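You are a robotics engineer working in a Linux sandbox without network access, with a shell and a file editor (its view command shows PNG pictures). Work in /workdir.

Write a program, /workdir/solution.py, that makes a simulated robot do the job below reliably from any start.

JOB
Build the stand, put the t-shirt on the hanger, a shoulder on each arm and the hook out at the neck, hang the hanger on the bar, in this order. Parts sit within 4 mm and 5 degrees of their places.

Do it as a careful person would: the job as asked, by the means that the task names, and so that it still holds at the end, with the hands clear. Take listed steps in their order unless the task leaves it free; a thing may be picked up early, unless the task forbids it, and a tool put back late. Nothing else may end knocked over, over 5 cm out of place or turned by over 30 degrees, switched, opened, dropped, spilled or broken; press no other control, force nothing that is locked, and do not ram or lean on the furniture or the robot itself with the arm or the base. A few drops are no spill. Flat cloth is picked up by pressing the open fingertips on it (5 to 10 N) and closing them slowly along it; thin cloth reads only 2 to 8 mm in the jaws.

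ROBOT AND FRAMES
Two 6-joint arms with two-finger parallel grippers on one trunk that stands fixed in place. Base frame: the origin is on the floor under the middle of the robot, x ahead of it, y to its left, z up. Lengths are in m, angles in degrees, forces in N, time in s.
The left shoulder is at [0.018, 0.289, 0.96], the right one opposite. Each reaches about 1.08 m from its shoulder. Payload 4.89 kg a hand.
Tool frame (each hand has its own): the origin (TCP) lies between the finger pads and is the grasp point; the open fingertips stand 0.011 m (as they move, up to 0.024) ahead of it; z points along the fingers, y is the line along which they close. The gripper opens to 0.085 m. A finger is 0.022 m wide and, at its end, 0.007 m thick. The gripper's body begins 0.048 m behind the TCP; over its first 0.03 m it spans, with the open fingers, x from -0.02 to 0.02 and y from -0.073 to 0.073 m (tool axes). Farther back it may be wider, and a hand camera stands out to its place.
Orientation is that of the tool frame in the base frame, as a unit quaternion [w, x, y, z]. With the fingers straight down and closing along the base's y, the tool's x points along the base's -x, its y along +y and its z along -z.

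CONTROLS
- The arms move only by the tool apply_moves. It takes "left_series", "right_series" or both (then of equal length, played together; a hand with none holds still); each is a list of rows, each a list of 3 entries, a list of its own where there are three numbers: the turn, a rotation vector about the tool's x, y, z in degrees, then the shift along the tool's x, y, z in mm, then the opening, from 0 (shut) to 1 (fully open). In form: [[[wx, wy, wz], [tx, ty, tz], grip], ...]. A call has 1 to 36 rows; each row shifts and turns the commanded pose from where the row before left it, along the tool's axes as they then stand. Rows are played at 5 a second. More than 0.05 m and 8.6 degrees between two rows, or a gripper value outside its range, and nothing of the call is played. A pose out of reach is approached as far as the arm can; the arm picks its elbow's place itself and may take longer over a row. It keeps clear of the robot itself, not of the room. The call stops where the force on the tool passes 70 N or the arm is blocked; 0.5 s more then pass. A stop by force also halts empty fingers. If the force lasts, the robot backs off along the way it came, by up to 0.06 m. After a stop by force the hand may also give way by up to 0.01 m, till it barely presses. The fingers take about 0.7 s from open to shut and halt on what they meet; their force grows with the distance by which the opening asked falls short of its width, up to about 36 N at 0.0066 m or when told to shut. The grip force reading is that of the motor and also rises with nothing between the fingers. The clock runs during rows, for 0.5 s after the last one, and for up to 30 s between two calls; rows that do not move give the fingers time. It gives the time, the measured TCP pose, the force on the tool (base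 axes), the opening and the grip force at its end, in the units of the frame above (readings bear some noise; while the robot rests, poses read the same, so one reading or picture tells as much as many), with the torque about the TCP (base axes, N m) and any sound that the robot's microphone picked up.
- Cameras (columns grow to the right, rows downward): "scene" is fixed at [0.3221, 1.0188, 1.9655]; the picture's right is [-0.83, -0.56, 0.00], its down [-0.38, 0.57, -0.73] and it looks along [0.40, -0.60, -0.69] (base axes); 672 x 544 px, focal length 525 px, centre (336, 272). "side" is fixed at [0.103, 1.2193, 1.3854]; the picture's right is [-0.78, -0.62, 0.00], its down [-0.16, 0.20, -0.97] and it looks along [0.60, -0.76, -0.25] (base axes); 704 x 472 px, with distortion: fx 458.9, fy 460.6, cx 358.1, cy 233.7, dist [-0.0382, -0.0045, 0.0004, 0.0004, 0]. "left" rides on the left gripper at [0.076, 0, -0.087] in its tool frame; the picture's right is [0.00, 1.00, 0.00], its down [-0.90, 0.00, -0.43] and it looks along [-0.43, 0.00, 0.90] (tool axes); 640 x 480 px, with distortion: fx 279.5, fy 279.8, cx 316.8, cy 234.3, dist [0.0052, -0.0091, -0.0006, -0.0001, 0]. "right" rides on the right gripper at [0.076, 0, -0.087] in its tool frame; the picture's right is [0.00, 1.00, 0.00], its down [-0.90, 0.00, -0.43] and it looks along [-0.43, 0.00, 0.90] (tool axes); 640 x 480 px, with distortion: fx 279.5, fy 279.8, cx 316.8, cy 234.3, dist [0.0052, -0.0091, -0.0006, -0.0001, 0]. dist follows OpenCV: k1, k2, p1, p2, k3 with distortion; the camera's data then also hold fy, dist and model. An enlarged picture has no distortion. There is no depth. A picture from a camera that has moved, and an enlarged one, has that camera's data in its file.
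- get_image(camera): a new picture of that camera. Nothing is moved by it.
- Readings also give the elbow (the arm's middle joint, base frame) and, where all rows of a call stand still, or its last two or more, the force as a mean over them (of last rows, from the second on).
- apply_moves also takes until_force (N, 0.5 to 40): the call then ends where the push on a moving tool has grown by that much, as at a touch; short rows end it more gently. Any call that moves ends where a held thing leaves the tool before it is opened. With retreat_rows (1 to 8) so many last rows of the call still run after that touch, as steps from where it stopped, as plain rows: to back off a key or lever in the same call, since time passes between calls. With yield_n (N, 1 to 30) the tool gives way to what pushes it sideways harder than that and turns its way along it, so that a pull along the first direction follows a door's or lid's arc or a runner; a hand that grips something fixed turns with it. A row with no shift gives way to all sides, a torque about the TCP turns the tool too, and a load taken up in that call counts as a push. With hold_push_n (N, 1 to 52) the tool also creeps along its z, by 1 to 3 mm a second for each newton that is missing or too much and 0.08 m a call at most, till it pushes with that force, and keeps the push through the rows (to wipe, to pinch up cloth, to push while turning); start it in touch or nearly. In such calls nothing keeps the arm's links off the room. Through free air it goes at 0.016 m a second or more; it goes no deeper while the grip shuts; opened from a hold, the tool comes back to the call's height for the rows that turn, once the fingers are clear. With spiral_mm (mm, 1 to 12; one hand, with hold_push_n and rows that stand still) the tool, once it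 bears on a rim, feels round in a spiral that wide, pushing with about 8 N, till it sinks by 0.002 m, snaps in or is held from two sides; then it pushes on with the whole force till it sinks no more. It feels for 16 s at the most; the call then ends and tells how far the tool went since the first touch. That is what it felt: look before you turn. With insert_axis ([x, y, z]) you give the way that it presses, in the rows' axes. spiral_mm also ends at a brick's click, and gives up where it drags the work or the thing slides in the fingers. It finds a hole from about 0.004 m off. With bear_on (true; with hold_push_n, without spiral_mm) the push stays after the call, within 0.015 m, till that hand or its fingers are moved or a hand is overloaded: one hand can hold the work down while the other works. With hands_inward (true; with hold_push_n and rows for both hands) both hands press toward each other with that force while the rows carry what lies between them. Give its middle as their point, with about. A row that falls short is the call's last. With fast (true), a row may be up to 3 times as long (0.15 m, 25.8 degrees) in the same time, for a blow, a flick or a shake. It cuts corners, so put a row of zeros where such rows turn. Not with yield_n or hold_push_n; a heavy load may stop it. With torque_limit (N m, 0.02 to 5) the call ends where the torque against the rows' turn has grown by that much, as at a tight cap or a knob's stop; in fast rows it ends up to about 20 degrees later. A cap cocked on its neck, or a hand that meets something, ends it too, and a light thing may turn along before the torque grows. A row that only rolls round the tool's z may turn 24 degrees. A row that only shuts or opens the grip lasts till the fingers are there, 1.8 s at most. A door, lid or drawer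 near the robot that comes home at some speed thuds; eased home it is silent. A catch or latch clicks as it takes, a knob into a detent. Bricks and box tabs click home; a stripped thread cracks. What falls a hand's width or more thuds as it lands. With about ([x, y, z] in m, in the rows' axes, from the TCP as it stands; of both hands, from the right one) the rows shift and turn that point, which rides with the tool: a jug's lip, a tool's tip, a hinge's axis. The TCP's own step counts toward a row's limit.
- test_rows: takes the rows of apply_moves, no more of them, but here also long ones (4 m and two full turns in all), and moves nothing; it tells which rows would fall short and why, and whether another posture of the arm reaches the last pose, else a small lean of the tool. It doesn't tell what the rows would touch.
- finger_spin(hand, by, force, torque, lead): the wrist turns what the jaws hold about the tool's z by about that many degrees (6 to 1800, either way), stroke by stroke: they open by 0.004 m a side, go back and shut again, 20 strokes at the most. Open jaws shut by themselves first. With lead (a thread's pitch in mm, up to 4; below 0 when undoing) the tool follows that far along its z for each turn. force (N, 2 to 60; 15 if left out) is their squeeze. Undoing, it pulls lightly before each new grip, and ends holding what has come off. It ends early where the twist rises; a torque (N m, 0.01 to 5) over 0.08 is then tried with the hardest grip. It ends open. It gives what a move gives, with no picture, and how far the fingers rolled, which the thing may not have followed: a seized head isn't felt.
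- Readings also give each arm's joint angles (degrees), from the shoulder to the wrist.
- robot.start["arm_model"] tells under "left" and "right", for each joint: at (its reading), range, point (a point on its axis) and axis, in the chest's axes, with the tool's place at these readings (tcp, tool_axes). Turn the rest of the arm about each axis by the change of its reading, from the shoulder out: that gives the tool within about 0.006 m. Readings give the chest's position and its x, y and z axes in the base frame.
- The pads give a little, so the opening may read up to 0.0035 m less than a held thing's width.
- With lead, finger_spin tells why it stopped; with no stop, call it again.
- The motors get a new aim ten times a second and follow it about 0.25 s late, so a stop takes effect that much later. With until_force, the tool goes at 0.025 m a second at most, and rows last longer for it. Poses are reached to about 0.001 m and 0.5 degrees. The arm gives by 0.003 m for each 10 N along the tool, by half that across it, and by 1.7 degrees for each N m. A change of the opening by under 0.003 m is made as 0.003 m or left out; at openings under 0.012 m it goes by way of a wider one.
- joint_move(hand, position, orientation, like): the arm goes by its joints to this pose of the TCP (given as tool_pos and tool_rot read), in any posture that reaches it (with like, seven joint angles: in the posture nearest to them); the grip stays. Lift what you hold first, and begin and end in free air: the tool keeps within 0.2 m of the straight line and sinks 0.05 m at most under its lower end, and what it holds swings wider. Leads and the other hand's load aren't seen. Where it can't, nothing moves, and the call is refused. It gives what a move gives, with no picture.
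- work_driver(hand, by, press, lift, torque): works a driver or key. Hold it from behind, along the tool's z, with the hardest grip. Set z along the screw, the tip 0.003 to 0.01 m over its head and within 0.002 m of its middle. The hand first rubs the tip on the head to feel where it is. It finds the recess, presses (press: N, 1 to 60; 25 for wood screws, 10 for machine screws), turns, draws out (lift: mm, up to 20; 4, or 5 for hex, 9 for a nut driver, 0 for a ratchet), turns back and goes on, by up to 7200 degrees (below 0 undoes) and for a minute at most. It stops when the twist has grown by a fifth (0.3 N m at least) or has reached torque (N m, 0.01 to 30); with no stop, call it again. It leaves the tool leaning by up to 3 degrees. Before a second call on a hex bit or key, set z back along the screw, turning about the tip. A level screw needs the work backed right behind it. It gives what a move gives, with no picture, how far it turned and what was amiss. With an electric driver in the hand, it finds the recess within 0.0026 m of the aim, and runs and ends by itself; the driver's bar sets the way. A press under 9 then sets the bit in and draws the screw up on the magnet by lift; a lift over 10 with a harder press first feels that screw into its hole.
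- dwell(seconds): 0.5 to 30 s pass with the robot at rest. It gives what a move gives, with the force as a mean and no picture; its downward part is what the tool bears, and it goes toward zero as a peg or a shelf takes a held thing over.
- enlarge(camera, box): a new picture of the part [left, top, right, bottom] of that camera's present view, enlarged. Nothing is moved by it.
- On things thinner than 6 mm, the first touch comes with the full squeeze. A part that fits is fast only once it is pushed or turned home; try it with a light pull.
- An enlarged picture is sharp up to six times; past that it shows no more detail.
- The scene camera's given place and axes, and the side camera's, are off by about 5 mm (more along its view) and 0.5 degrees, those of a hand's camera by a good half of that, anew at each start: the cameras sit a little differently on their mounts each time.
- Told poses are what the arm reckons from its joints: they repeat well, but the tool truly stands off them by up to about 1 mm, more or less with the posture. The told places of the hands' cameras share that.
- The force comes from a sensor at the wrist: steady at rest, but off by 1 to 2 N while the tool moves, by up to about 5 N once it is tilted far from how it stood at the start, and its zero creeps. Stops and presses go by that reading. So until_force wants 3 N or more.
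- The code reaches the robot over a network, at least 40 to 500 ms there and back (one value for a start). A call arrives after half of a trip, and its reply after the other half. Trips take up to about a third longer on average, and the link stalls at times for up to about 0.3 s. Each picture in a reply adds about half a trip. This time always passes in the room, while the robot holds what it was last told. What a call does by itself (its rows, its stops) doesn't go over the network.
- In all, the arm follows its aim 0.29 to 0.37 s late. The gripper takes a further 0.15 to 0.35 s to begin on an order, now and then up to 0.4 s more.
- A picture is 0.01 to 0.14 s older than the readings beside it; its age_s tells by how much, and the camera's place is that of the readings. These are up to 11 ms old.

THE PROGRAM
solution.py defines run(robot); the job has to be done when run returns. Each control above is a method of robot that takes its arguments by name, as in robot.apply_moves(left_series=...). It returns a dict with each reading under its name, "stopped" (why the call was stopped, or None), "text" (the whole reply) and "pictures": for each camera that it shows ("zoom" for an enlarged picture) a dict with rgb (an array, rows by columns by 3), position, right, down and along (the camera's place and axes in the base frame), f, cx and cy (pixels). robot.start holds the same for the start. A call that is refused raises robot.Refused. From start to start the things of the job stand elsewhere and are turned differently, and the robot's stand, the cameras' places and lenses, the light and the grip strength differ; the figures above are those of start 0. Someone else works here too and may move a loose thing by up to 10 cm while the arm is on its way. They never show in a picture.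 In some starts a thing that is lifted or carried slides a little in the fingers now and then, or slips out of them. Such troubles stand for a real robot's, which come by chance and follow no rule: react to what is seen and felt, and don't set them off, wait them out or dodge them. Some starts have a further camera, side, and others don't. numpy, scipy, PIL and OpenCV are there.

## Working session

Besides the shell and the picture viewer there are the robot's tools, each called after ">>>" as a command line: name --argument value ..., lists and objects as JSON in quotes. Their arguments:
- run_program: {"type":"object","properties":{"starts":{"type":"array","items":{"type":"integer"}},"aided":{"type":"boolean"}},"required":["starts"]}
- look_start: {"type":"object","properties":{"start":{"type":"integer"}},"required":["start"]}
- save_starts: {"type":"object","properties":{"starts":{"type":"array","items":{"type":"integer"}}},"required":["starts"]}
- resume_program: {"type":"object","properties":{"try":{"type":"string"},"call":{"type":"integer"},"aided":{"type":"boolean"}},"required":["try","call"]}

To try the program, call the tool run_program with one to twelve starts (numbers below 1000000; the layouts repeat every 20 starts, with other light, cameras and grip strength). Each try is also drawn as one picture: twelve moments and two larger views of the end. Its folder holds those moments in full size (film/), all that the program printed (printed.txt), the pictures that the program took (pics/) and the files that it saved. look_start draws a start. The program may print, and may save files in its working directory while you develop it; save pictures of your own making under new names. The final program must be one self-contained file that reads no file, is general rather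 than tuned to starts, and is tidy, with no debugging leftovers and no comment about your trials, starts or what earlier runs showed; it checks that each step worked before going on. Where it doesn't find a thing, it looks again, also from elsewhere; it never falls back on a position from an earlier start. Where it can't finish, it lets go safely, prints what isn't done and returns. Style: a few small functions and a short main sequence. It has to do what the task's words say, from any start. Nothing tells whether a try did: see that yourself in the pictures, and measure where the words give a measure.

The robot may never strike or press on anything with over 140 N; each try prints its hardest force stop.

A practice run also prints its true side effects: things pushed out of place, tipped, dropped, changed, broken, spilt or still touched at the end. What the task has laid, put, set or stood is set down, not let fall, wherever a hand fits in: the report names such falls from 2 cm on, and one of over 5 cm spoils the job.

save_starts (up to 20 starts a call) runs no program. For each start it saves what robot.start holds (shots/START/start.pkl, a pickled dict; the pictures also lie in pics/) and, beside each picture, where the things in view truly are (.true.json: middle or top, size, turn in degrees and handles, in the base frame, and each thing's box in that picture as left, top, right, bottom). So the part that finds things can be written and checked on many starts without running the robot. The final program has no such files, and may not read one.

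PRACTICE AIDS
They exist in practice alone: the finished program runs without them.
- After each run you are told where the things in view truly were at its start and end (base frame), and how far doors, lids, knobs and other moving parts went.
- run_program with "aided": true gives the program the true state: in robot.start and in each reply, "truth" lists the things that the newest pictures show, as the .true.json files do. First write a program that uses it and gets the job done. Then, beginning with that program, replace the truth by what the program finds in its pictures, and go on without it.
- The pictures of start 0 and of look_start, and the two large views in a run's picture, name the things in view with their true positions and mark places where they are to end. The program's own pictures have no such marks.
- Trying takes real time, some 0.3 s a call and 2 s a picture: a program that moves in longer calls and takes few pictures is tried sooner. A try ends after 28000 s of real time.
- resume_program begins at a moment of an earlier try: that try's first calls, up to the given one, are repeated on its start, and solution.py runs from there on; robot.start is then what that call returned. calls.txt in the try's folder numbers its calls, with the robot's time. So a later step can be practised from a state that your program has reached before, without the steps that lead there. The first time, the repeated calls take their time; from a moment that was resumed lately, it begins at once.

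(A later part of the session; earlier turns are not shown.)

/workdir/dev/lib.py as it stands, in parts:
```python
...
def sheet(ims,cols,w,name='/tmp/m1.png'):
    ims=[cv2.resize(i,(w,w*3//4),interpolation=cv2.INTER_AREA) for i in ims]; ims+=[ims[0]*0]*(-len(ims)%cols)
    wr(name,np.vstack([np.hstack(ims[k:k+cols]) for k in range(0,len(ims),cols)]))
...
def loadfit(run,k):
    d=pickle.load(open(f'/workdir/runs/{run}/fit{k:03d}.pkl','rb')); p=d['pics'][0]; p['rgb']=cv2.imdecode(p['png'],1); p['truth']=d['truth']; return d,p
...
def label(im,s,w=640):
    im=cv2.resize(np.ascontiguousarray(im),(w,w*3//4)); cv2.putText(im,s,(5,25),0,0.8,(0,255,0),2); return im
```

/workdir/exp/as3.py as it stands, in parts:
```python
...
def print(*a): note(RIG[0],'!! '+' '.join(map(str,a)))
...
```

```bash
cd /workdir; for s in 381 383 386 389 391 392 393 396 397 398; do echo "== $s: $(grep -v '^ *[0-9]' runs/046_start$s/printed.txt | cut -c1-100 | tr '\n' '|')"; grep -E "post (left|right) |steer|pinch_collar|hoist|off |true_up|hang_up|LATE" runs/046_start$s/log.txt | sed -E 's/ gaps.*\|/ |/; s/ gaps.*//; s/ true None.*//' | cut -c1-60 | tr '\n' ';' | sed -E 's/ +/ /g' | cut -c1-1500; echo; done
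```

```text
== 381: 
[13:17:49 t=884.1] steer;[13:18:01 t=894.8] post right -22.5 #127:73 82 71 75;[13:18:10 t=904.7] post left -17.6 #131:75 83 71 78;[13:18:32 t=919.6] steer;[13:19:01 t=943.5] post right -1.0 #137:83 83 72 75;[13:19:09 t=950.9] post left -0.6 #141:76 83 72 77;[13:19:15 t=958.7] true_up;[13:22:59 t=982.4] hoist_sleeve;[13:29:13 t=1004.9] pinch_collar;[13:38:26 t=1037.2] pinch_collar;[14:08:54 t=1129.6] off 0.034;[14:11:16 t=1142.9] off 0.018;[14:11:27 t=1150.3] post left -0.5 #150:76 83 72 77;[14:11:43 t=1161.2] steer;[14:13:56 t=1183.7] hang_up;[14:14:08 t=1198.3] post right -3.6 #156:81 83 66 69;[14:14:14 t=1206.0] post left -1.3 #160:77 82 71 75;[14:15:05 t=1219.4] steer;[14:15:31 t=1243.5] post right -2.0 #166:82 83 67 71;[14:15:37 t=1251.2] post left 2.3 #170:76 82 71 76;[14:15:42 t=1258.8] true_up;

== 383: 
[13:17:40 t=926.4] steer;[13:17:51 t=936.7] post right -17.4 #134:74 82 65 77;[13:18:01 t=948.2] post left -19.6 #138:70 81 74 77;[13:18:25 t=964.0] steer;[13:18:57 t=989.4] steer;[13:19:24 t=1013.0] steer;[13:19:37 t=1025.3] post right -0.9 #144:77 79 64 76;[13:19:46 t=1036.5] post left -0.4 #148:79 80 77 80;[13:20:05 t=1059.2] post right -0.0 #154:79 80 65 75;[13:20:13 t=1067.6] post left -0.3 #158:81 81 76 78;[13:20:19 t=1075.1] true_up;[13:24:22 t=1099.6] hoist_sleeve;[13:28:24 t=1111.0] pinch_collar;[14:04:36 t=1210.8] off 0.034;[14:07:35 t=1225.7] off 0.014;[14:07:45 t=1233.7] post left -0.1 #167:79 80 76 77;[14:08:11 t=1251.0] steer;[14:11:16 t=1276.0] hang_up;[14:11:31 t=1293.7] post right 3.1 #173:78 80 63 69;[14:11:38 t=1302.0] post left 1.0 #177:82 83 71 73;[14:11:43 t=1309.5] true_up;

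== 386: 
[13:23:37 t=1194.3] steer;[13:23:59 t=1213.2] steer;[13:24:12 t=1225.0] post right -32.5 #169:66 76 68 75;[13:24:21 t=1235.0] post left -17.4 #173:76 83 74 77;[13:24:47 t=1250.6] steer;[13:25:26 t=1278.1] steer;[13:25:38 t=1288.6] post right 2.9 #179:74 76 71 74;[13:25:48 t=1300.9] post left 1.4 #183:83 84 75 79;[13:26:06 t=1314.3] steer;[13:26:35 t=1337.8] post right 2.6 #189:77 77 69 75;[13:26:43 t=1346.1] post left 0.9 #193:82 83 75 78;[13:26:48 t=1353.8] true_up;[13:30:36 t=1377.8] hoist_sleeve;[13:33:46 t=1387.7] pinch_collar;[14:06:18 t=1479.9] off 0.028;[14:08:40 t=1493.8] off 0.022;[14:11:25 t=1510.5] off 0.006;[14:11:37 t=1518.6] post left 0.9 #203:82 83 75 79;[14:11:54 t=1530.1] steer;[14:14:04 t=1553.2] hang_up;[14:14:15 t=1567.9] post right 4.6 #209:75 78 69 74;[14:14:22 t=1575.4] post left 3.1 #213:82 84 69 73;[14:14:47 t=1589.5] steer;[14:15:29 t=1612.8] post right 6.0 #219:72 75 71 75;[14:15:36 t=1620.8] post left 3.4 #223:82 84 67 74;[14:16:05 t=1635.2] steer;[14:16:35 t=1660.1] post right 1.6 #229:75 77 68 75;[14:16:42 t=1668.0] post left 2.2 #233:82 84 68 74;[14:16:46 t=1675.5] true_up;

== 389: 
[13:17:32 t=883.8] post right -16.2 #127:74 81 72 76;[13:17:39 t=891.4] post left -16.9 #131:76 84 70 77;[13:18:00 t=906.6] steer;[13:18:37 t=937.0] steer;[13:18:48 t=947.2] post right 0.2 #137:77 81 72 75;[13:18:58 t=957.8] post left -0.2 #141:82 84 73 78;[13:19:14 t=973.2] post right 0.1 #147:77 80 73 76;[13:19:22 t=981.1] post left 0.0 #151:83 83 71 78;[13:19:28 t=988.8] true_up;[13:23:32 t=1013.8] hoist_sleeve;[13:27:38 t=1024.6] pinch_collar;[14:01:51 t=1117.9] off 0.036;[14:05:05 t=1132.9] off 0.020;[14:07:23 t=1146.0] off 0.012;[14:07:51 t=1154.2] post left 0.1 #161:82 83 72 78;[14:08:11 t=1165.6] steer;[14:11:48 t=1190.0] hang_up;[14:12:07 t=1206.3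] post right 23.4 #167:69 79 71 74;[14:12:15 t=1214.9] post left 19.5 #171:73 82 69 75;[14:12:52 t=1232.0] steer;[14:13:35 t=1258.0] post right 1.8 #177:75 78 71 72;[14:13:42 t=1266.5] post left -3.3 #181:82 82 70 75;[14:13:47 t=1274.3] true_up;

== 391: 
[13:19:14 t=962.9] steer;[13:19:40 t=985.5] steer;[13:19:52 t=998.6] post right -25.1 #133:70 79 71 76;[13:20:02 t=1009.8] post left -19.4 #137:74 84 74 78;[13:20:24 t=1025.8] steer;[13:20:55 t=1053.5] post right 0.2 #143:74 79 73 73;[13:21:03 t=1062.1] post left 0.2 #147:84 85 75 79;[13:21:10 t=1070.2] true_up;[13:25:34 t=1099.0] hoist_sleeve;[13:30:47 t=1112.0] pinch_collar;[14:09:21 t=1218.5] off 0.034;[14:11:39 t=1234.4] off 0.016;[14:11:51 t=1243.6] post left 0.6 #156:83 84 72 80;[14:12:13 t=1256.1] steer;[14:14:39 t=1281.1] hang_up;[14:15:02 t=1299.4] steer;[14:15:20 t=1321.6] post right 30.4 #162:67 76 70 71;[14:15:26 t=1330.7] post left 29.0 #166:74 85 64 72;[14:15:57 t=1349.5] steer;[14:16:40 t=1383.9] steer;[14:16:51 t=1395.2] post right 1.8 #172:74 79 70 71;[14:17:00 t=1407.9] post left 1.5 #176:84 85 63 71;[14:17:14 t=1425.5] post right 1.8 #182:72 79 70 70;[14:17:20 t=1434.3] post left 1.6 #186:85 85 65 75;[14:17:25 t=1442.6] true_up;

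== 392: 
[13:17:20 t=864.0] steer;[13:17:30 t=874.4] post right -19.2 #165:75 83 65 74;[13:17:40 t=886.3] post left -20.4 #169:75 84 73 79;[13:18:04 t=901.3] steer;[13:18:32 t=925.4] post right 3.0 #175:79 83 66 73;[13:18:39 t=932.9] post left 1.2 #179:77 84 72 78;[13:19:01 t=948.7] steer;[13:19:33 t=972.6] post right 1.2 #185:78 83 65 74;[13:19:39 t=979.6] post left -2.1 #189:77 84 74 80;[13:19:44 t=986.8] true_up;[13:23:56 t=1009.1] hoist_sleeve;[13:27:33 t=1018.5] pinch_collar;[13:59:45 t=1108.1] off 0.030;[14:02:55 t=1120.8] off 0.012;[14:03:07 t=1129.6] post left -2.8 #198:75 81 71 77;[14:03:22 t=1140.4] steer;[14:06:12 t=1162.2] hang_up;[14:06:25 t=1177.2] post right 2.9 #204:73 79 65 72;[14:06:31 t=1184.6] post left -0.7 #208:77 84 67 74;[14:06:35 t=1191.6] true_up;

== 393: 
[13:16:00 t=846.5] post right -17.0 #125:73 82 70 74;[13:16:07 t=855.6] post left -16.4 #129:76 85 77 80;[13:16:28 t=871.0] steer;[13:16:53 t=896.2] post right 0.8 #135:81 82 72 77;[13:17:00 t=904.4] post left 0.2 #139:79 84 76 76;[13:17:06 t=912.0] true_up;[13:20:22 t=938.1] hoist_sleeve;[13:24:05 t=948.4] pinch_collar;[13:58:03 t=1033.1] off 0.014;[13:58:38 t=1041.0] post left 1.0 #147:80 84 77 78;[13:58:57 t=1053.5] steer;[14:01:54 t=1077.3] hang_up;[14:02:09 t=1092.9] post right 1.0 #153:79 79 68 74;[14:02:16 t=1101.0] post left 0.3 #157:78 83 70 73;[14:02:20 t=1108.5] true_up;

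== 396: 
[13:15:56 t=853.6] steer;[13:16:17 t=876.2] steer;[13:16:30 t=890.4] post right -27.8 #117:69 80 73 76;[13:16:40 t=902.5] post left -21.8 #121:73 83 77 80;[13:17:00 t=918.0] steer;[13:17:28 t=945.3] post right -0.3 #127:74 77 72 75;[13:17:36 t=953.6] post left 0.3 #131:82 82 76 80;[13:17:41 t=961.6] true_up;[13:21:30 t=989.1] hoist_sleeve;[13:25:26 t=1000.6] pinch_collar;[14:02:52 t=1096.8] off 0.016;[14:03:17 t=1106.4] post left 0.4 #139:81 81 74 77;[14:03:33 t=1117.8] steer;[14:07:00 t=1142.6] hang_up;[14:07:13 t=1160.0] post right 1.1 #145:74 76 71 72;[14:07:20 t=1169.6] post left 1.1 #149:82 82 72 75;[14:07:25 t=1177.4] true_up;

== 397: 
[13:18:10 t=980.0] steer;[13:18:22 t=992.4] post right -24.0 #125:73 83 76 76;[13:18:32 t=1004.8] post left -20.3 #129:75 83 74 77;[13:18:55 t=1021.7] steer;[13:19:30 t=1051.8] post right -4.1 #135:76 83 75 78;[13:19:39 t=1062.8] post left -0.3 #139:81 83 75 77;[13:19:57 t=1078.0] steer;[13:20:30 t=1107.1] post right -1.0 #145:77 83 75 77;[13:20:38 t=1117.5] post left 1.7 #149:83 83 73 80;[13:20:45 t=1126.0] true_up;[13:25:23 t=1156.2] hoist_sleeve;[13:31:08 t=1174.5] pinch_collar;[13:36:10 t=1191.1] pinch_collar;[14:10:00 t=1290.2] off 0.018;[14:10:19 t=1300.7] post left 2.1 #157:81 82 73 77;[14:10:38 t=1313.7] steer;[14:13:52 t=1339.9] hang_up;[14:14:23 t=1361.4] post right 25.1 #163:70 81 72 74;[14:14:30 t=1370.8] post left 28.4 #167:71 81 71 74;[14:15:09 t=1395.0] steer;[14:16:01 t=1430.0] steer;[14:16:13 t=1442.7] post right 18.8 #173:73 82 73 74;[14:16:22 t=1456.1] post left 21.9 #177:72 80 70 76;[14:16:53 t=1475.4] steer;[14:17:25 t=1504.5] post right 2.2 #183:75 81 72 73;[14:17:32 t=1513.9] post left 2.4 #187:83 83 71 74;[14:17:38 t=1522.6] true_up;

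== 398: 
[13:17:42 t=980.5] steer;[13:18:03 t=1001.8] post right -20.6 #125:72 80 71 76;[13:18:11 t=1011.8] post left -26.5 #129:72 84 72 77;[13:18:34 t=1029.0] steer;[13:19:08 t=1058.0] post right 0.4 #135:74 82 71 78;[13:19:17 t=1067.2] post left -2.3 #139:77 84 71 78;[13:19:23 t=1076.0] true_up;[13:23:39 t=1106.3] hoist_sleeve;[13:28:52 t=1120.4] pinch_collar;[14:05:45 t=1219.3] off 0.028;[14:08:49 t=1235.7] off 0.022;[14:11:10 t=1251.7] off 0.008;[14:11:25 t=1262.5] post left -2.3 #149:74 83 72 75;[14:11:46 t=1275.8] steer;[14:13:57 t=1301.7] hang_up;[14:14:12 t=1321.5] post right -2.7 #155:71 80 72 75;[14:14:19 t=1331.5] post left -1.7 #159:79 84 69 75;[14:14:25 t=1340.3] true_up;
```

View /workdir/runs/046_start387/film.png

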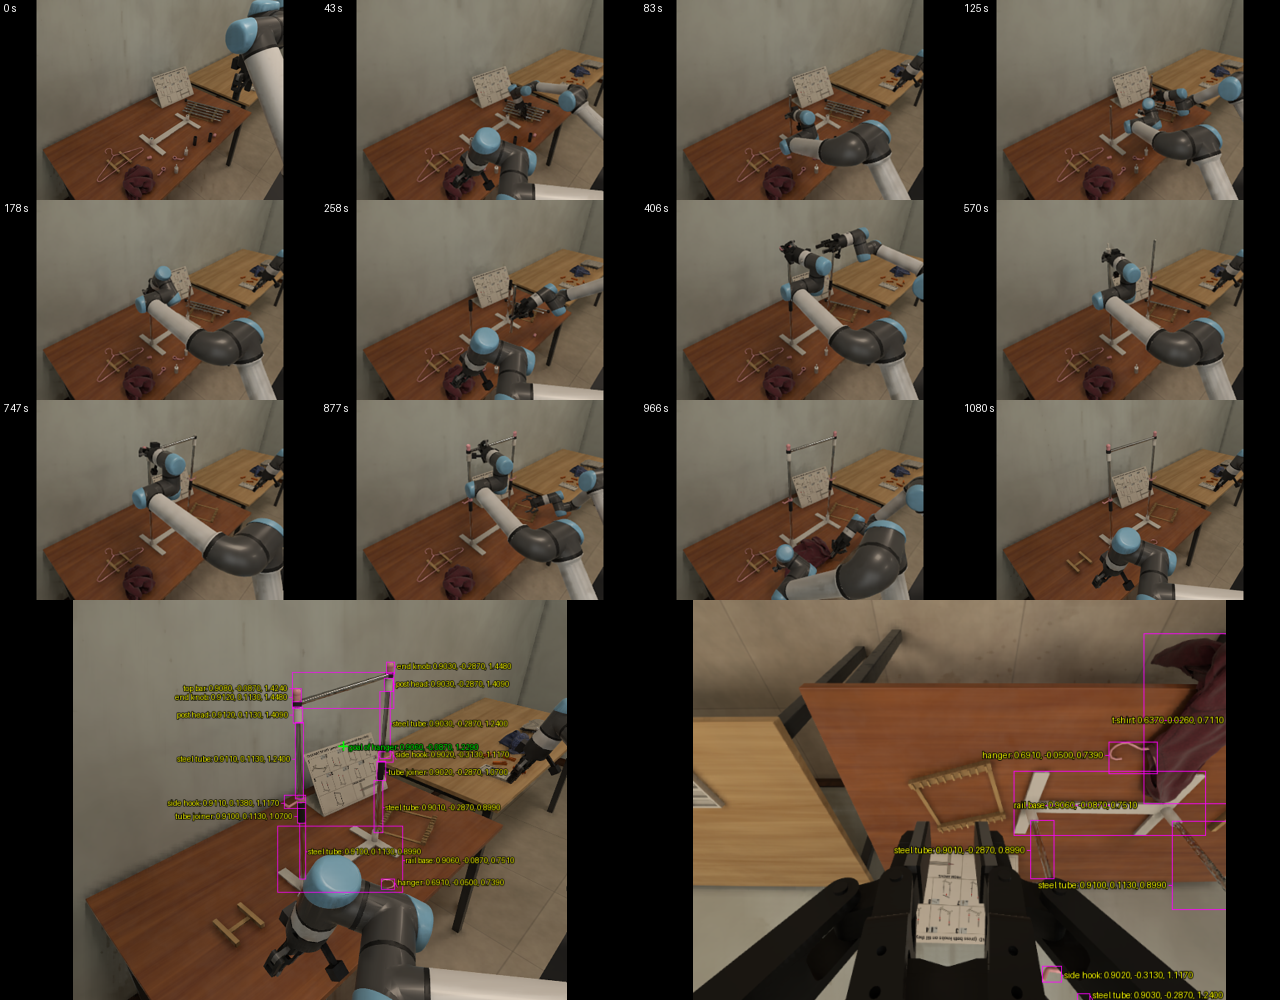

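View /workdir/runs/046_start399/film.png

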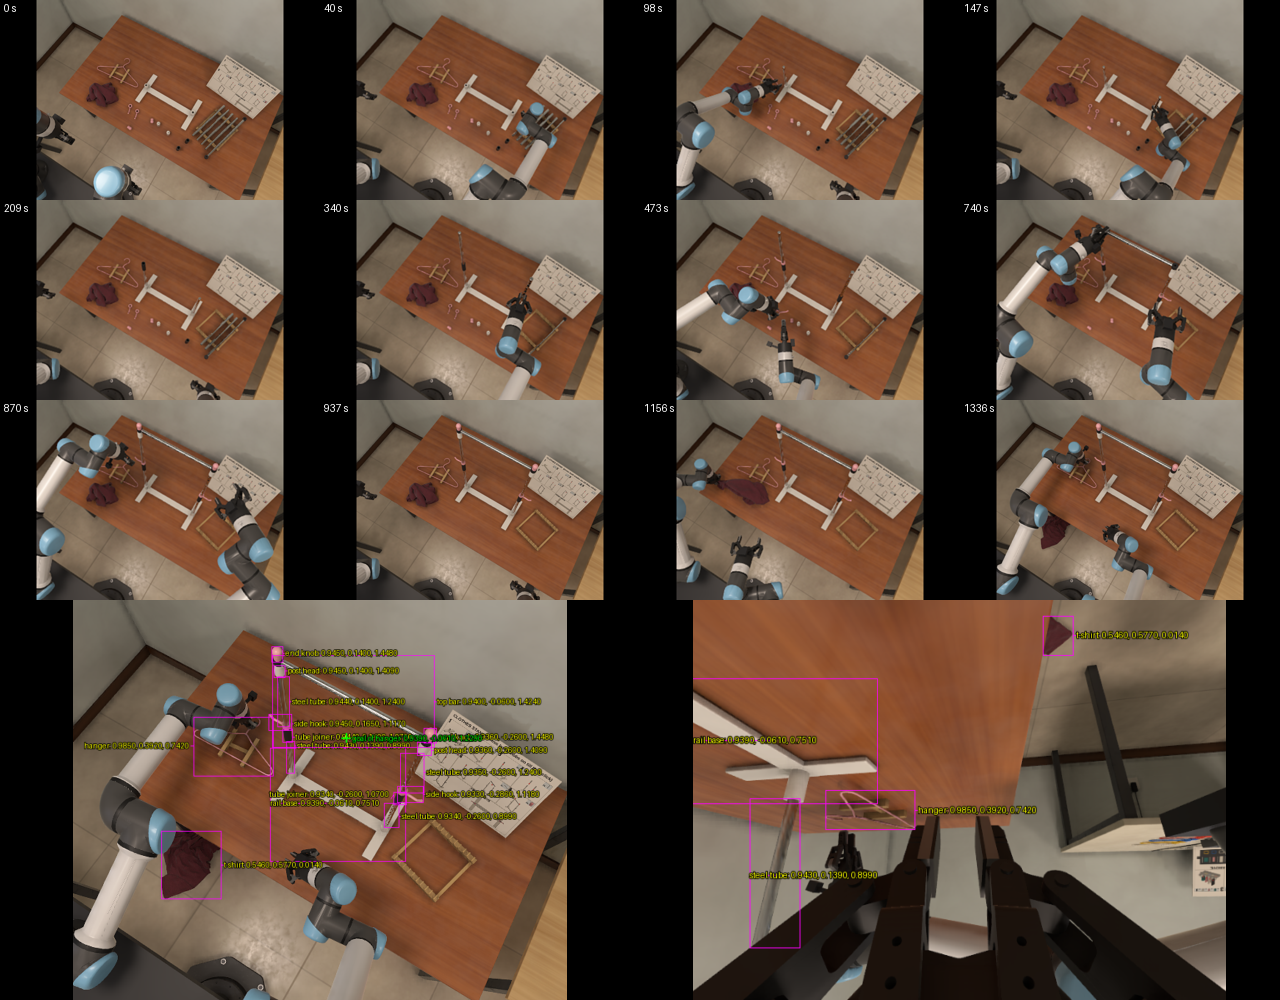

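```bash
cd /workdir; cat > /tmp/t2.py <<'E'
import numpy as np
D={381:((.846,-.191),-90,(.849,.010),(.842,-.390),92,-87),383:((.856,.036),-79,(.819,.233),(.894,-.161),101,-77),386:((.948,-.068),-85,(.932,.131),(.967,-.268),97,-83),
389:((.915,-.058),-87,(.901,.141),(.925,-.259),94,-84),391:((.901,-.022),-84,(.879,.178),(.925,-.220),97,-83),392:((.888,.003),-86,(.876,.203),(.904,-.196),94,-87),
393:((.927,-.067),-91,(.931,.134),(.924,-.267),91,-91),396:((.915,.010),-88,(.910,.210),(.922,-.191),90,-89),397:((.910,-.022),-91,(.917,.179),(.910,-.221),84,-91),398:((.916,-.052),-87,(.904,.148),(.924,-.253),92,-87)}
for s,(c,y,l,r,hl,hr) in D.items():
    d=np.array([np.cos(np.radians(y)),np.sin(np.radians(y))])*.2
    print(s,((np.array(l)-(c-d))*1000).round(1),((np.array(r)-(c+d))*1000).round(1),hl-180-y,hr-y)
E
python3 /tmp/t2.py; ls runs/046_start387/*.png runs/046_start399/*.png runs/046_start387/*.pkl | grep -v fit | sed 's/.*start//' | tr '\n' ' '; cat dev/lib.py; grep -A30 "t=1339" runs/046_start397/log.txt | cut -c1-200; cat exp/dev.py | head -60
```

```text
381 [3. 1.] [-4.  1.] 2 3
383 [1.2 0.7] [-0.2 -0.7] 0 2
386 [ 1.4 -0.2] [ 1.6 -0.8] 2 2
389 [-3.5 -0.7] [-0.5 -1.3] 1 3
391 [-1.1  1.1] [3.1 0.9] 1 1
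392 [2.  0.5] [2.  0.5] 0 -1
393 [0.5 1. ] [ 0.5 -0. ] 2 0
396 [2.  0.1] [ 0.  -1.1] -2 -1
397 [3.5 1. ] [3.5 1. ] -5 0
398 [-1.5  0.3] [-2.5 -1.3] -1 0
387/0916_build_stand_scene.png 387/0916_true_up_scene.png 387/0921_heap0.png 387/0921_heap1.png 387/0946_neck.png 387/0947_neck.png 387/0948_neck.png 387/0954_pinch_collar_right.png 387/0966_lay_down_right.png 387/1012_stretch_far.png 387/1012_stretch_right.png 387/1018_thread_far.png 387/1033_lift_shirt_far.png 387/1059_z.png 387/film.png 399/0936_build_stand_scene.png 399/0936_true_up_scene.png 399/0941_heap0.png 399/0941_heap1.png 399/0962_neck.png 399/0964_neck.png 399/0965_neck.png 399/0972_neck.png 399/0973_neck.png 399/0975_neck.png 399/0984_pinch_collar_right.png 399/0987_neck.png 399/0988_neck.png 399/0990_neck.png 399/1000_pinch_collar_right.png 399/1002_neck.png 399/1004_neck.png 399/1005_neck.png 399/1014_neck.png 399/1015_neck.png 399/1017_neck.png 399/1024_neck.png 399/1025_neck.png 399/1027_neck.png 399/1042_neck.png 399/1044_neck.png 399/1045_neck.png 399/1052_neck.png 399/1054_neck.png 399/1055_neck.png 399/1062_neck.png 399/1064_neck.png 399/1065_neck.png 399/1075_pinch_collar_right.png 399/1078_neck.png 399/1080_neck.png 399/1082_neck.png 399/1090_neck.png 399/1092_neck.png 399/1093_neck.png 399/1100_neck.png 399/1102_neck.png 399/1103_neck.png 399/1117_neck.png 399/1119_neck.png 399/1120_neck.png 399/1127_neck.png 399/1129_neck.png 399/1130_neck.png 399/1138_neck.png 399/1139_neck.png 399/1141_neck.png 399/1159_put_sleeve_down_far.png 399/1165_heap0.png 399/1165_heap1.png 399/1184_neck.png 399/1186_neck.png 399/1187_neck.png 399/1194_neck.png 399/1196_neck.png 399/1198_neck.png 399/1204_neck.png 399/1206_neck.png 399/1208_neck.png 399/1217_pinch_collar_right.png 399/1220_neck.png 399/1222_neck.png 399/1223_neck.png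 399/1230_pinch_collar_right.png 399/1241_lay_down_right.png 399/1290_stretch_far.png 399/1290_stretch_right.png 399/1332_put_hanger_back_far.png 399/film.png 399/miss536.png import glob
for f in sorted(glob.glob('/workdir/src/[a-y]_*.py')): exec(compile(open(f).read(),f,'exec'))
import json, pickle, os, sys, time
np.set_printoptions(precision=4,suppress=True,linewidth=180)
def loadpic(path):
    p=json.load(open(path[:-4]+'.json')); p={k:(np.array(v) if isinstance(v,list) else v) for k,v in p.items()}
    p['rgb']=cv2.imread(path)[...,::-1].copy(); return p
def wr(name,im,gamma=1):
    im=np.asarray(im)
    if im.dtype==bool: im=im*255
    if gamma!=1: im=255*(im/255.)**gamma
    im=np.clip(im,0,255).astype(np.uint8)
    cv2.imwrite(name,im[...,::-1] if im.ndim==3 else im)
def ortho(pic,centre,size,z,px=0.0005,yaw=0):
    """top view: image up = +x (rotated by yaw), image left = +y"""
    nx,ny=int(size[0]/px),int(size[1]/px)
    i,j=np.mgrid[:nx,:ny]
    P=np.array([centre[0],centre[1],z])+((nx/2-i)*px)[...,None]*heading(yaw)+((ny/2-j)*px)[...,None]*heading(yaw+90)
    uv=project(pic,P).astype(np.float32)
    return cv2.remap(pic['rgb'],uv[...,0],uv[...,1],cv2.INTER_CUBIC)
def loadrun(path,hand=None):
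    p=json.load(open(path[:-4]+'.json')); tr=p.pop('truth'); p={k:(np.array(v) if isinstance(v,list) else v) for k,v in p.items()}
    p['rgb']=cv2.imread(path)[...,::-1].copy(); p['truth']=tr
    k=int(np.argmin([np.linalg.norm(placed(T,LENS)-p['position']) for T in p['tools']])); p['tool']=p['tools'][k]; p['hand']=HANDS[k]
    p['clear']=clear_of(p,carried(p['tool'],np.vstack([HAND_BALLS[[2,5,6,7]],finger_balls(p.get('gaps',[0.085]*2)[k])]))); return p
def tr(p,name): return [t for t in p['truth'] if t['name']==name]
NAMES={'joiner':'tube joiner','hook':'side hook','head':'post head','knob':'end knob','tube':'steel tube','bar':'top bar'}
def alltruth(pics):
    return list({(t['name'],tuple(t['centre'])):t for p in pics for t in p['truth']}.values())
def overlay(p,T,solids,col=(0,255,0),im=None):
    im=(255*(p['rgb']/255.)**0.7).astype(np.uint8).copy() if im is None else im
    for u in project(p,outline(p['position'],T,solids)[0]): cv2.circle(im,tuple(np.round(u).astype(int)),1,col,-1)
    return im
def sheet(ims,cols,w,name='/tmp/m1.png'):
    ims=[cv2.resize(i,(w,w*3//4),interpolation=cv2.INTER_AREA) for i in ims]; ims+=[ims[0]*0]*(-len(ims)%cols)
    wr(name,np.vstack([np.hstack(ims[k:k+cols]) for k in range(0,len(ims),cols)]))
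def loadraw(path,gap=0.085):
    """a picture from a run's pics/ folder"""
    p=loadpic(path); y=p['right']; z=unit(0.903*p['along']-0.43*p['down']); R=np.column_stack([np.cross(y,z),y,z]); p['tool']=frame(p['position']-R@LENS,R)
    p['clear']=clear_of(p,carried(p['tool'],np.vstack([HAND_BALLS[[2,5,6,7]],finger_balls(gap)]))); return p
def loadfit(run,k):
    d=pickle.load(open(f'/workdir/runs/{run}/fit{k:03d}.pkl','rb')); p=d['pics'][0]; p['rgb']=cv2.imdecode(p['png'],1); p['truth']=d['truth']; return d,p
def piclist(run):
    """(time, path) of the pictures of a run"""
    ts=[float(l.split()[1]) for l in open(f'/workdir/runs/{run}/calls.txt') if l.split()[3] in('get_image','enlarge')]
    fs=sorted((f for f in glob.glob(f'/workdir/runs/{run}/pics/*.png') if not f.split('/')[-1].startswith('000')),key=lambda f:int(f.split('/')[-1].split('_')[0]))
    assert len(ts)==len(fs),(len(ts),len(fs))
    return list(zip(ts,fs))
def picat(run,t): return min(piclist(run),key=lambda x:abs(x[0]-t))[1]
def label(im,s,w=640):
    im=cv2.resize(np.ascontiguousarray(im),(w,w*3//4)); cv2.putText(im,s,(5,25),0,0.8,(0,255,0),2); return im
[14:13:52 t=1339.9] hang_up gaps 0.0352 0.0853 neckR [None] 
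[14:14:11 t=1344.7]   hook yaw -91.9 want -91.3 unseen #161:58
[14:14:16 t=1351.6]   hook yaw 86.7 want 88.7 unseen #162:60
[14:14:23 t=1361.4] post right 25.1 #163:70 81 72 74
[14:14:30 t=1370.8] post left 28.4 #167:71 81 71 74
[14:15:09 t=1395.0] steer gaps 0.0155 0.0853 neckR [None] 
[14:15:40 t=1408.0]   hook yaw -91.7 want -91.3 unseen #171:60
[14:15:45 t=1414.9]   hook yaw 85.3 want 88.7 unseen #172:64
[14:16:01 t=1430.0] steer gaps 0.0075 0.0853 neckR [None] 
[14:16:13 t=1442.7] post right 18.8 #173:73 82 73 74
[14:16:22 t=1456.1] post left 21.9 #177:72 80 70 76
[14:16:53 t=1475.4] steer gaps 0.0155 0.0853 neckR [None] 
[14:17:12 t=1488.5]   hook yaw -90.3 want -91.3 unseen #181:64
[14:17:17 t=1495.2]   hook yaw 85.6 want 88.7 unseen #182:63
[14:17:25 t=1504.5] post right 2.2 #183:75 81 72 73
[14:17:32 t=1513.9] post left 2.4 #187:83 83 71 74
[14:17:38 t=1522.6] true_up gaps 0.0853 0.0853 neckR [None] 
[14:17:38 t=1522.6] !! the job is done 
[14:17:38 t=1522.6] state  


import time, json
np.set_printoptions(precision=4, suppress=True, linewidth=200)
def truth(rig,name): return [t for t in rig.now.get('truth',[]) if t['name']==name]
def note(rig,m):
    with open('log.txt','a') as f: f.write(f"[{time.strftime('%H:%M:%S')} t={rig.now['clock']}] {m}\n")
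def keep(rig,name,pic):
    cv2.imwrite(name+'.png',np.ascontiguousarray(pic['rgb'][...,::-1]))
    d={k:(np.asarray(v).tolist() if not isinstance(v,str) else v) for k,v in pic.items() if k not in ('rgb','clear')}
    d['tools']=[rig.pose(h).tolist() for h in HANDS]; d['truth']=rig.now.get('truth'); d['gaps']=[rig.gap(h) for h in HANDS]; d['held']=rig.held['left'] and rig.held['left'].pose.tolist()
    json.dump(d,open(name+'.json','w'))
def layout(rig):
    b=[t for t in rig.robot.start['truth'] if t['name']=='rail base'][0]['centre']
    L=[(.857,.092),(.846,-.191),(.882,-.073),(.856,.036),(.903,.053),(.908,-.017),(.947,-.068),(.906,-.087),(.899,-.039),(.915,-.058),(.913,-.038),(.901,-.022),(.888,.003),(.927,-.067),(.897,.083),(.926,-.033),(.915,.01),(.91,-.022),(.916,-.052),(.939,-.061)]
    return int(np.argmin(np.linalg.norm(np.array(L)-b[:2],axis=1)))
EDGE=[.464,.468,.568,.528,.52,.524,.568,.552,.528,.572,.508,.528,.536,.56,.524,.524,.512,.524,.512,.57]
def looking(target, distance, yaw, lean, roll=0, up=0):
    """tool pose whose camera has the target `up` degrees above its axis"""
    T=tool([0,0,0],yaw,lean,roll); a=np.radians(25.5+up)
    T[:3,3]=np.array(target)-T[:3,:3]@(LENS+distance*np.array([-np.sin(a),0,np.cos(a)]))
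    return T
```

```bash
cd /workdir; cat > /tmp/t3.py <<'E'
import sys; sys.path.insert(0,'dev')
from lib import *
def L(s,n): return label((255*(cv2.imread(f'runs/046_start{s}/{n}.png')[...,::-1]/255.)**0.65).astype(np.uint8),f'{s} {n}')
sheet([L(387,n) for n in ('0966_lay_down_right','1012_stretch_right','1012_stretch_far','1018_thread_far','1033_lift_shirt_far','1059_z')]+[label(loadfit('046_start387',146)[1]['rgb'],'fit146')],3,560,'/tmp/m1.png')
sheet([L(399,n) for n in ('0972_neck','0973_neck','0975_neck','0984_pinch_collar_right','0987_neck','0988_neck','0990_neck','1002_neck','1004_neck','1005_neck','1222_neck','1230_pinch_collar_right','1241_lay_down_right','1290_stretch_right','1290_stretch_far','1332_put_hanger_back_far')],4,480,'/tmp/m2.png')
E
python3 /tmp/t3.py; awk '$2>1030 && $2<1060' runs/046_start387/calls.txt | cut -c1-250; awk '$2>973 && $2<1001' runs/046_start399/calls.txt | cut -c1-250; grep -n "def take_over" -A22 src/h_hold.py; grep -E "neck |pinch" runs/046_start3{81,97}/log.txt | cut -c10-120; grep -hE "stretch|free_tip|lift_shirt|pass_hanger|measure_hook|trying" runs/046_start3*/log.txt | grep -v measure_hook | sed -E 's/neckR.*tcp/tcp/; s/^\[[^]]*\]//' | cut -c1-100
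```

```text
422 1031.4 s apply_moves
423 1032.7 s apply_moves
424 1032.8 s enlarge
425 1037.5 s apply_moves
426 1039.0 s apply_moves
427 1042.9 s apply_moves
428 1044.0 s apply_moves
429 1044.8 s apply_moves
430 1048.5 s apply_moves
431 1050.0 s apply_moves
432 1052.4 s apply_moves
433 1054.1 s apply_moves
434 1059.4 s apply_moves
435 1059.5 s enlarge
436 1059.9 s get_image
391 973.1 s apply_moves
392 973.3 s get_image
393 974.8 s apply_moves
394 974.9 s get_image
395 977.0 s apply_moves
396 979.3 s apply_moves
397 980.7 s apply_moves
398 982.7 s apply_moves
399 984.5 s apply_moves
400 984.6 s get_image
401 986.8 s apply_moves
402 987.0 s get_image
403 988.4 s apply_moves
404 988.5 s get_image
405 990.0 s apply_moves
406 990.1 s get_image
407 992.7 s apply_moves
408 995.1 s apply_moves
409 996.4 s apply_moves
410 998.2 s apply_moves
411 1000.1 s apply_moves
412 1000.2 s get_image
153:def take_over(rig, taker, T):
154-    """The taker grips, at the pose T, the part that the other hand holds."""
155-    part = rig.held[OTHER[taker]]
156-    travel(rig, taker, shifted(T, -0.07 * T[:3, 2]), 0.45)
157-    if not holds(rig, OTHER[taker]) or rig.go(taker, T, step=0.005, options=dict(until_force=8)):
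158-        rig.go(taker, shifted(T, -0.07 * T[:3, 2]))
159-        raise Failed(f'the {part.kind} is not where the {taker} hand reached for it')
160-    close_on(rig, taker, part.kind, rig.pose(OTHER[taker]) @ part.pose)
161-
162-
163-def hand_over(rig, giver, giving, taking):
164-    park(rig, OTHER[giver])
165-    travel(rig, giver, giving)
166-    take_over(rig, OTHER[giver], taking)
167-    back_off(rig, giver, 0.08)
168-    park(rig, giver)
169-
170-
171-def set_down(rig, hand):
172-    """Puts the held part on a free spot of the table that both hands reach."""
173-    kind, G = rig.held[hand].kind, np.linalg.inv(rig.held[hand].pose)
174-    park(rig, OTHER[hand])
175-    room = Room(rig, hand, gap=WIDTH[kind] + 0.022, load=NOTHING)
start381/log.txt:[13:24:14 t=986.4] neck az -117 [1.11 0.88 1.06] 
start381/log.txt:[13:26:30 t=995.3] neck az -95 [ 0.89  0.63 -0.01] 
start381/log.txt:[13:29:13 t=1004.9] pinch_collar gaps 0.0015 0.0201 neckR [None] -> False
start381/log.txt:[13:30:46 t=1010.1] neck none [0.22 0.18 0.25] 
start381/log.txt:[13:33:29 t=1020.7] neck none [0.44 0.29 0.  ] 
start381/log.txt:[13:36:02 t=1030.0] neck az -60 [ 1.09  0.78 -0.01] 
start381/log.txt:[13:38:26 t=1037.2] pinch_collar gaps 0.0015 0.0019 neckR [None] -> True
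start397/log.txt:[13:27:23 t=1162.6] neck az -77 [0.85 0.75 0.72] 
start397/log.txt:[13:31:08 t=1174.5] pinch_collar gaps 0.002 0.02 neckR [None] -> False
start397/log.txt:[13:33:27 t=1182.5] neck az -70 [0.75 0.82 0.77] 
start397/log.txt:[13:36:10 t=1191.1] pinch_collar gaps 0.002 0.0015 neckR [None] -> True
 stretch gaps 0.0068 0.0019 tcp [210,17,-49] FL [27.05  0.78 -7.07] -> True
 free_tip gaps 0.0068 0.0019 tcp [210,17,-49] FL [27.05  0.78 -7.07] 
 lift_shirt gaps 0.0065 0.0167 tcp [129,64,-14] FL [-0.83 -1.6  -0.17] 
 pass_hanger gaps 0.027 0.0049 tcp [-34,-1,42] FL [-0.02 -0.77 -2.04] 
 !! the left hand did not get there: stopped in row 8 (left hand): the held thing left the tool; the
 !! the part does not go in; trying again 
 stretch gaps 0.0064 0.0016 tcp [212,16,-49] FL [27.3   0.55 -7.24] -> True
 free_tip gaps 0.0064 0.0016 tcp [212,16,-49] FL [27.3   0.55 -7.24] 
 lift_shirt gaps 0.0064 0.0168 tcp [130,63,-13] FL [-0.58 -1.13 -0.38] 
 pass_hanger gaps 0.0268 0.0048 tcp [-34,0,43] FL [ 1.37 -1.7  -0.63] 
 !! the joiner finds no seat; trying again 
 !! the joiner finds no seat; trying again 
 !! the part does not go in; trying again 
 !! the right hand missed the hook; trying again 
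 !! the right hand did not get there: stopped in row 19 (right hand): the held thing left the tool; 
 !! the hook slipped; trying again 
 !! the bar is rolled too far in the hand; trying again #127:83 87
 stretch gaps 0.0073 0.0016 tcp [212,16,-47] FL [23.87 -0.1  -5.34] -> True
 free_tip gaps 0.0073 0.0016 tcp [212,16,-47] FL [23.87 -0.1  -5.34] 
 lift_shirt gaps 0.0068 0.0169 tcp [129,63,-13] FL [ 1.04 -2.58  0.07] 
 pass_hanger gaps 0.0268 0.0047 tcp [-34,1,44] FL [ 0.44 -2.05  1.68] 
 stretch gaps 0.0103 0.0032 tcp [221,17,-59] FL [5.46 2.38 2.57] -> True
 free_tip gaps 0.0079 0.0029 tcp [211,17,-49] FL [22.36  1.54 -5.26] 
 lift_shirt gaps 0.0065 0.0168 tcp [131,65,-12] FL [0.85 0.19 0.57] 
 !! the hanger is not where the right hand reached for it; trying again 
 pass_hanger gaps 0.0268 0.0048 tcp [-37,14,44] FL [-0.31 -0.4   0.77] 
 stretch gaps 0.0072 0.0029 tcp [208,16,-46] FL [30.05  1.16 -8.9 ] -> True
 free_tip gaps 0.0072 0.0029 tcp [208,16,-46] FL [30.05  1.16 -8.9 ] 
 lift_shirt gaps 0.0068 0.0167 tcp [130,64,-14] FL [-0.29 -1.98 -0.19] 
 pass_hanger gaps 0.0268 0.0049 tcp [-34,-1,43] FL [-0.14 -1.42 -1.41] 
 !! the head slipped; trying again 
 stretch gaps 0.0066 0.0018 tcp [212,16,-49] FL [25.67  1.05 -5.94] -> True
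 free_tip gaps 0.0066 0.0018 tcp [212,16,-49] FL [25.67  1.05 -5.94] 
 lift_shirt gaps 0.0063 0.0168 tcp [131,65,-13] FL [ 0.29 -1.05  0.89] 
 pass_hanger gaps 0.0259 0.0049 tcp [-34,1,44] FL [-0.55  0.43  1.5 ] 
 !! the part does not go in; trying again 
 stretch gaps 0.0065 0.0015 tcp [212,18,-50] FL [23.56  0.28 -6.12] -> True
 free_tip gaps 0.0065 0.0015 tcp [212,18,-50] FL [23.56  0.28 -6.12] 
 lift_shirt gaps 0.0065 0.0168 tcp [129,64,-14] FL [ 0.23 -0.64  0.29] 
 pass_hanger gaps 0.0267 0.0047 tcp [-35,-0,44] FL [-0.28  1.44 -0.44] 
 stretch gaps 0.008 0.0042 tcp [213,18,-50] FL [23.6   0.78 -4.61] -> True
 free_tip gaps 0.008 0.0042 tcp [213,18,-50] FL [23.6   0.78 -4.61] 
 lift_shirt gaps 0.0072 0.0167 tcp [130,64,-12] FL [ 0.3  -1.05  1.39] 
 pass_hanger gaps 0.027 0.0049 tcp [-34,0,44] FL [-2.53 -2.39 -0.58] 
 stretch gaps 0.0076 0.002 tcp [212,16,-50] FL [22.72 -0.69 -6.61] -> True
 free_tip gaps 0.0076 0.002 tcp [212,16,-50] FL [22.72 -0.69 -6.61] 
 lift_shirt gaps 0.0072 0.0168 tcp [130,64,-14] FL [-0.13 -1.5  -0.5 ] 
 pass_hanger gaps 0.0268 0.0048 tcp [-34,-1,44] FL [-1.45  1.68  2.02] 
 stretch gaps 0.0067 0.0015 tcp [212,17,-49] FL [22.98  1.12 -6.57] -> True
 free_tip gaps 0.0067 0.0015 tcp [212,17,-49] FL [22.98  1.12 -6.57] 
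 lift_shirt gaps 0.0065 0.0168 tcp [130,65,-13] FL [ 0.41  0.24 -0.81] 
 pass_hanger gaps 0.0267 0.0047 tcp [-34,1,43] FL [1.18 1.15 2.82] 
 stretch gaps 0.0074 0.0016 tcp [211,17,-49] FL [25.49  0.73 -8.02] -> True
 free_tip gaps 0.0074 0.0016 tcp [211,17,-49] FL [25.49  0.73 -8.02] 
 lift_shirt gaps 0.007 0.0168 tcp [130,63,-13] FL [ 0.66 -1.61 -0.42] 
 pass_hanger gaps 0.0269 0.0047 tcp [-34,-0,43] FL [ 0.35 -0.83 -0.41] 
 !! the neck is not in sight; trying again 
 stretch gaps 0.0065 0.0 tcp [237,21,-74] FL [1.02 0.51 0.11] -> False
 stretch gaps 0.0065 0.0 tcp [237,21,-74] FL [1.02 0.51 0.11] -> False
 stretch gaps 0.0065 0.0 tcp [237,21,-74] FL [1.02 0.51 0.11] -> False
 stretch gaps 0.0065 0.0 tcp [237,21,-74] FL [1.02 0.51 0.11] -> False
 !! the hanger does not go into the shirt; trying again 
```

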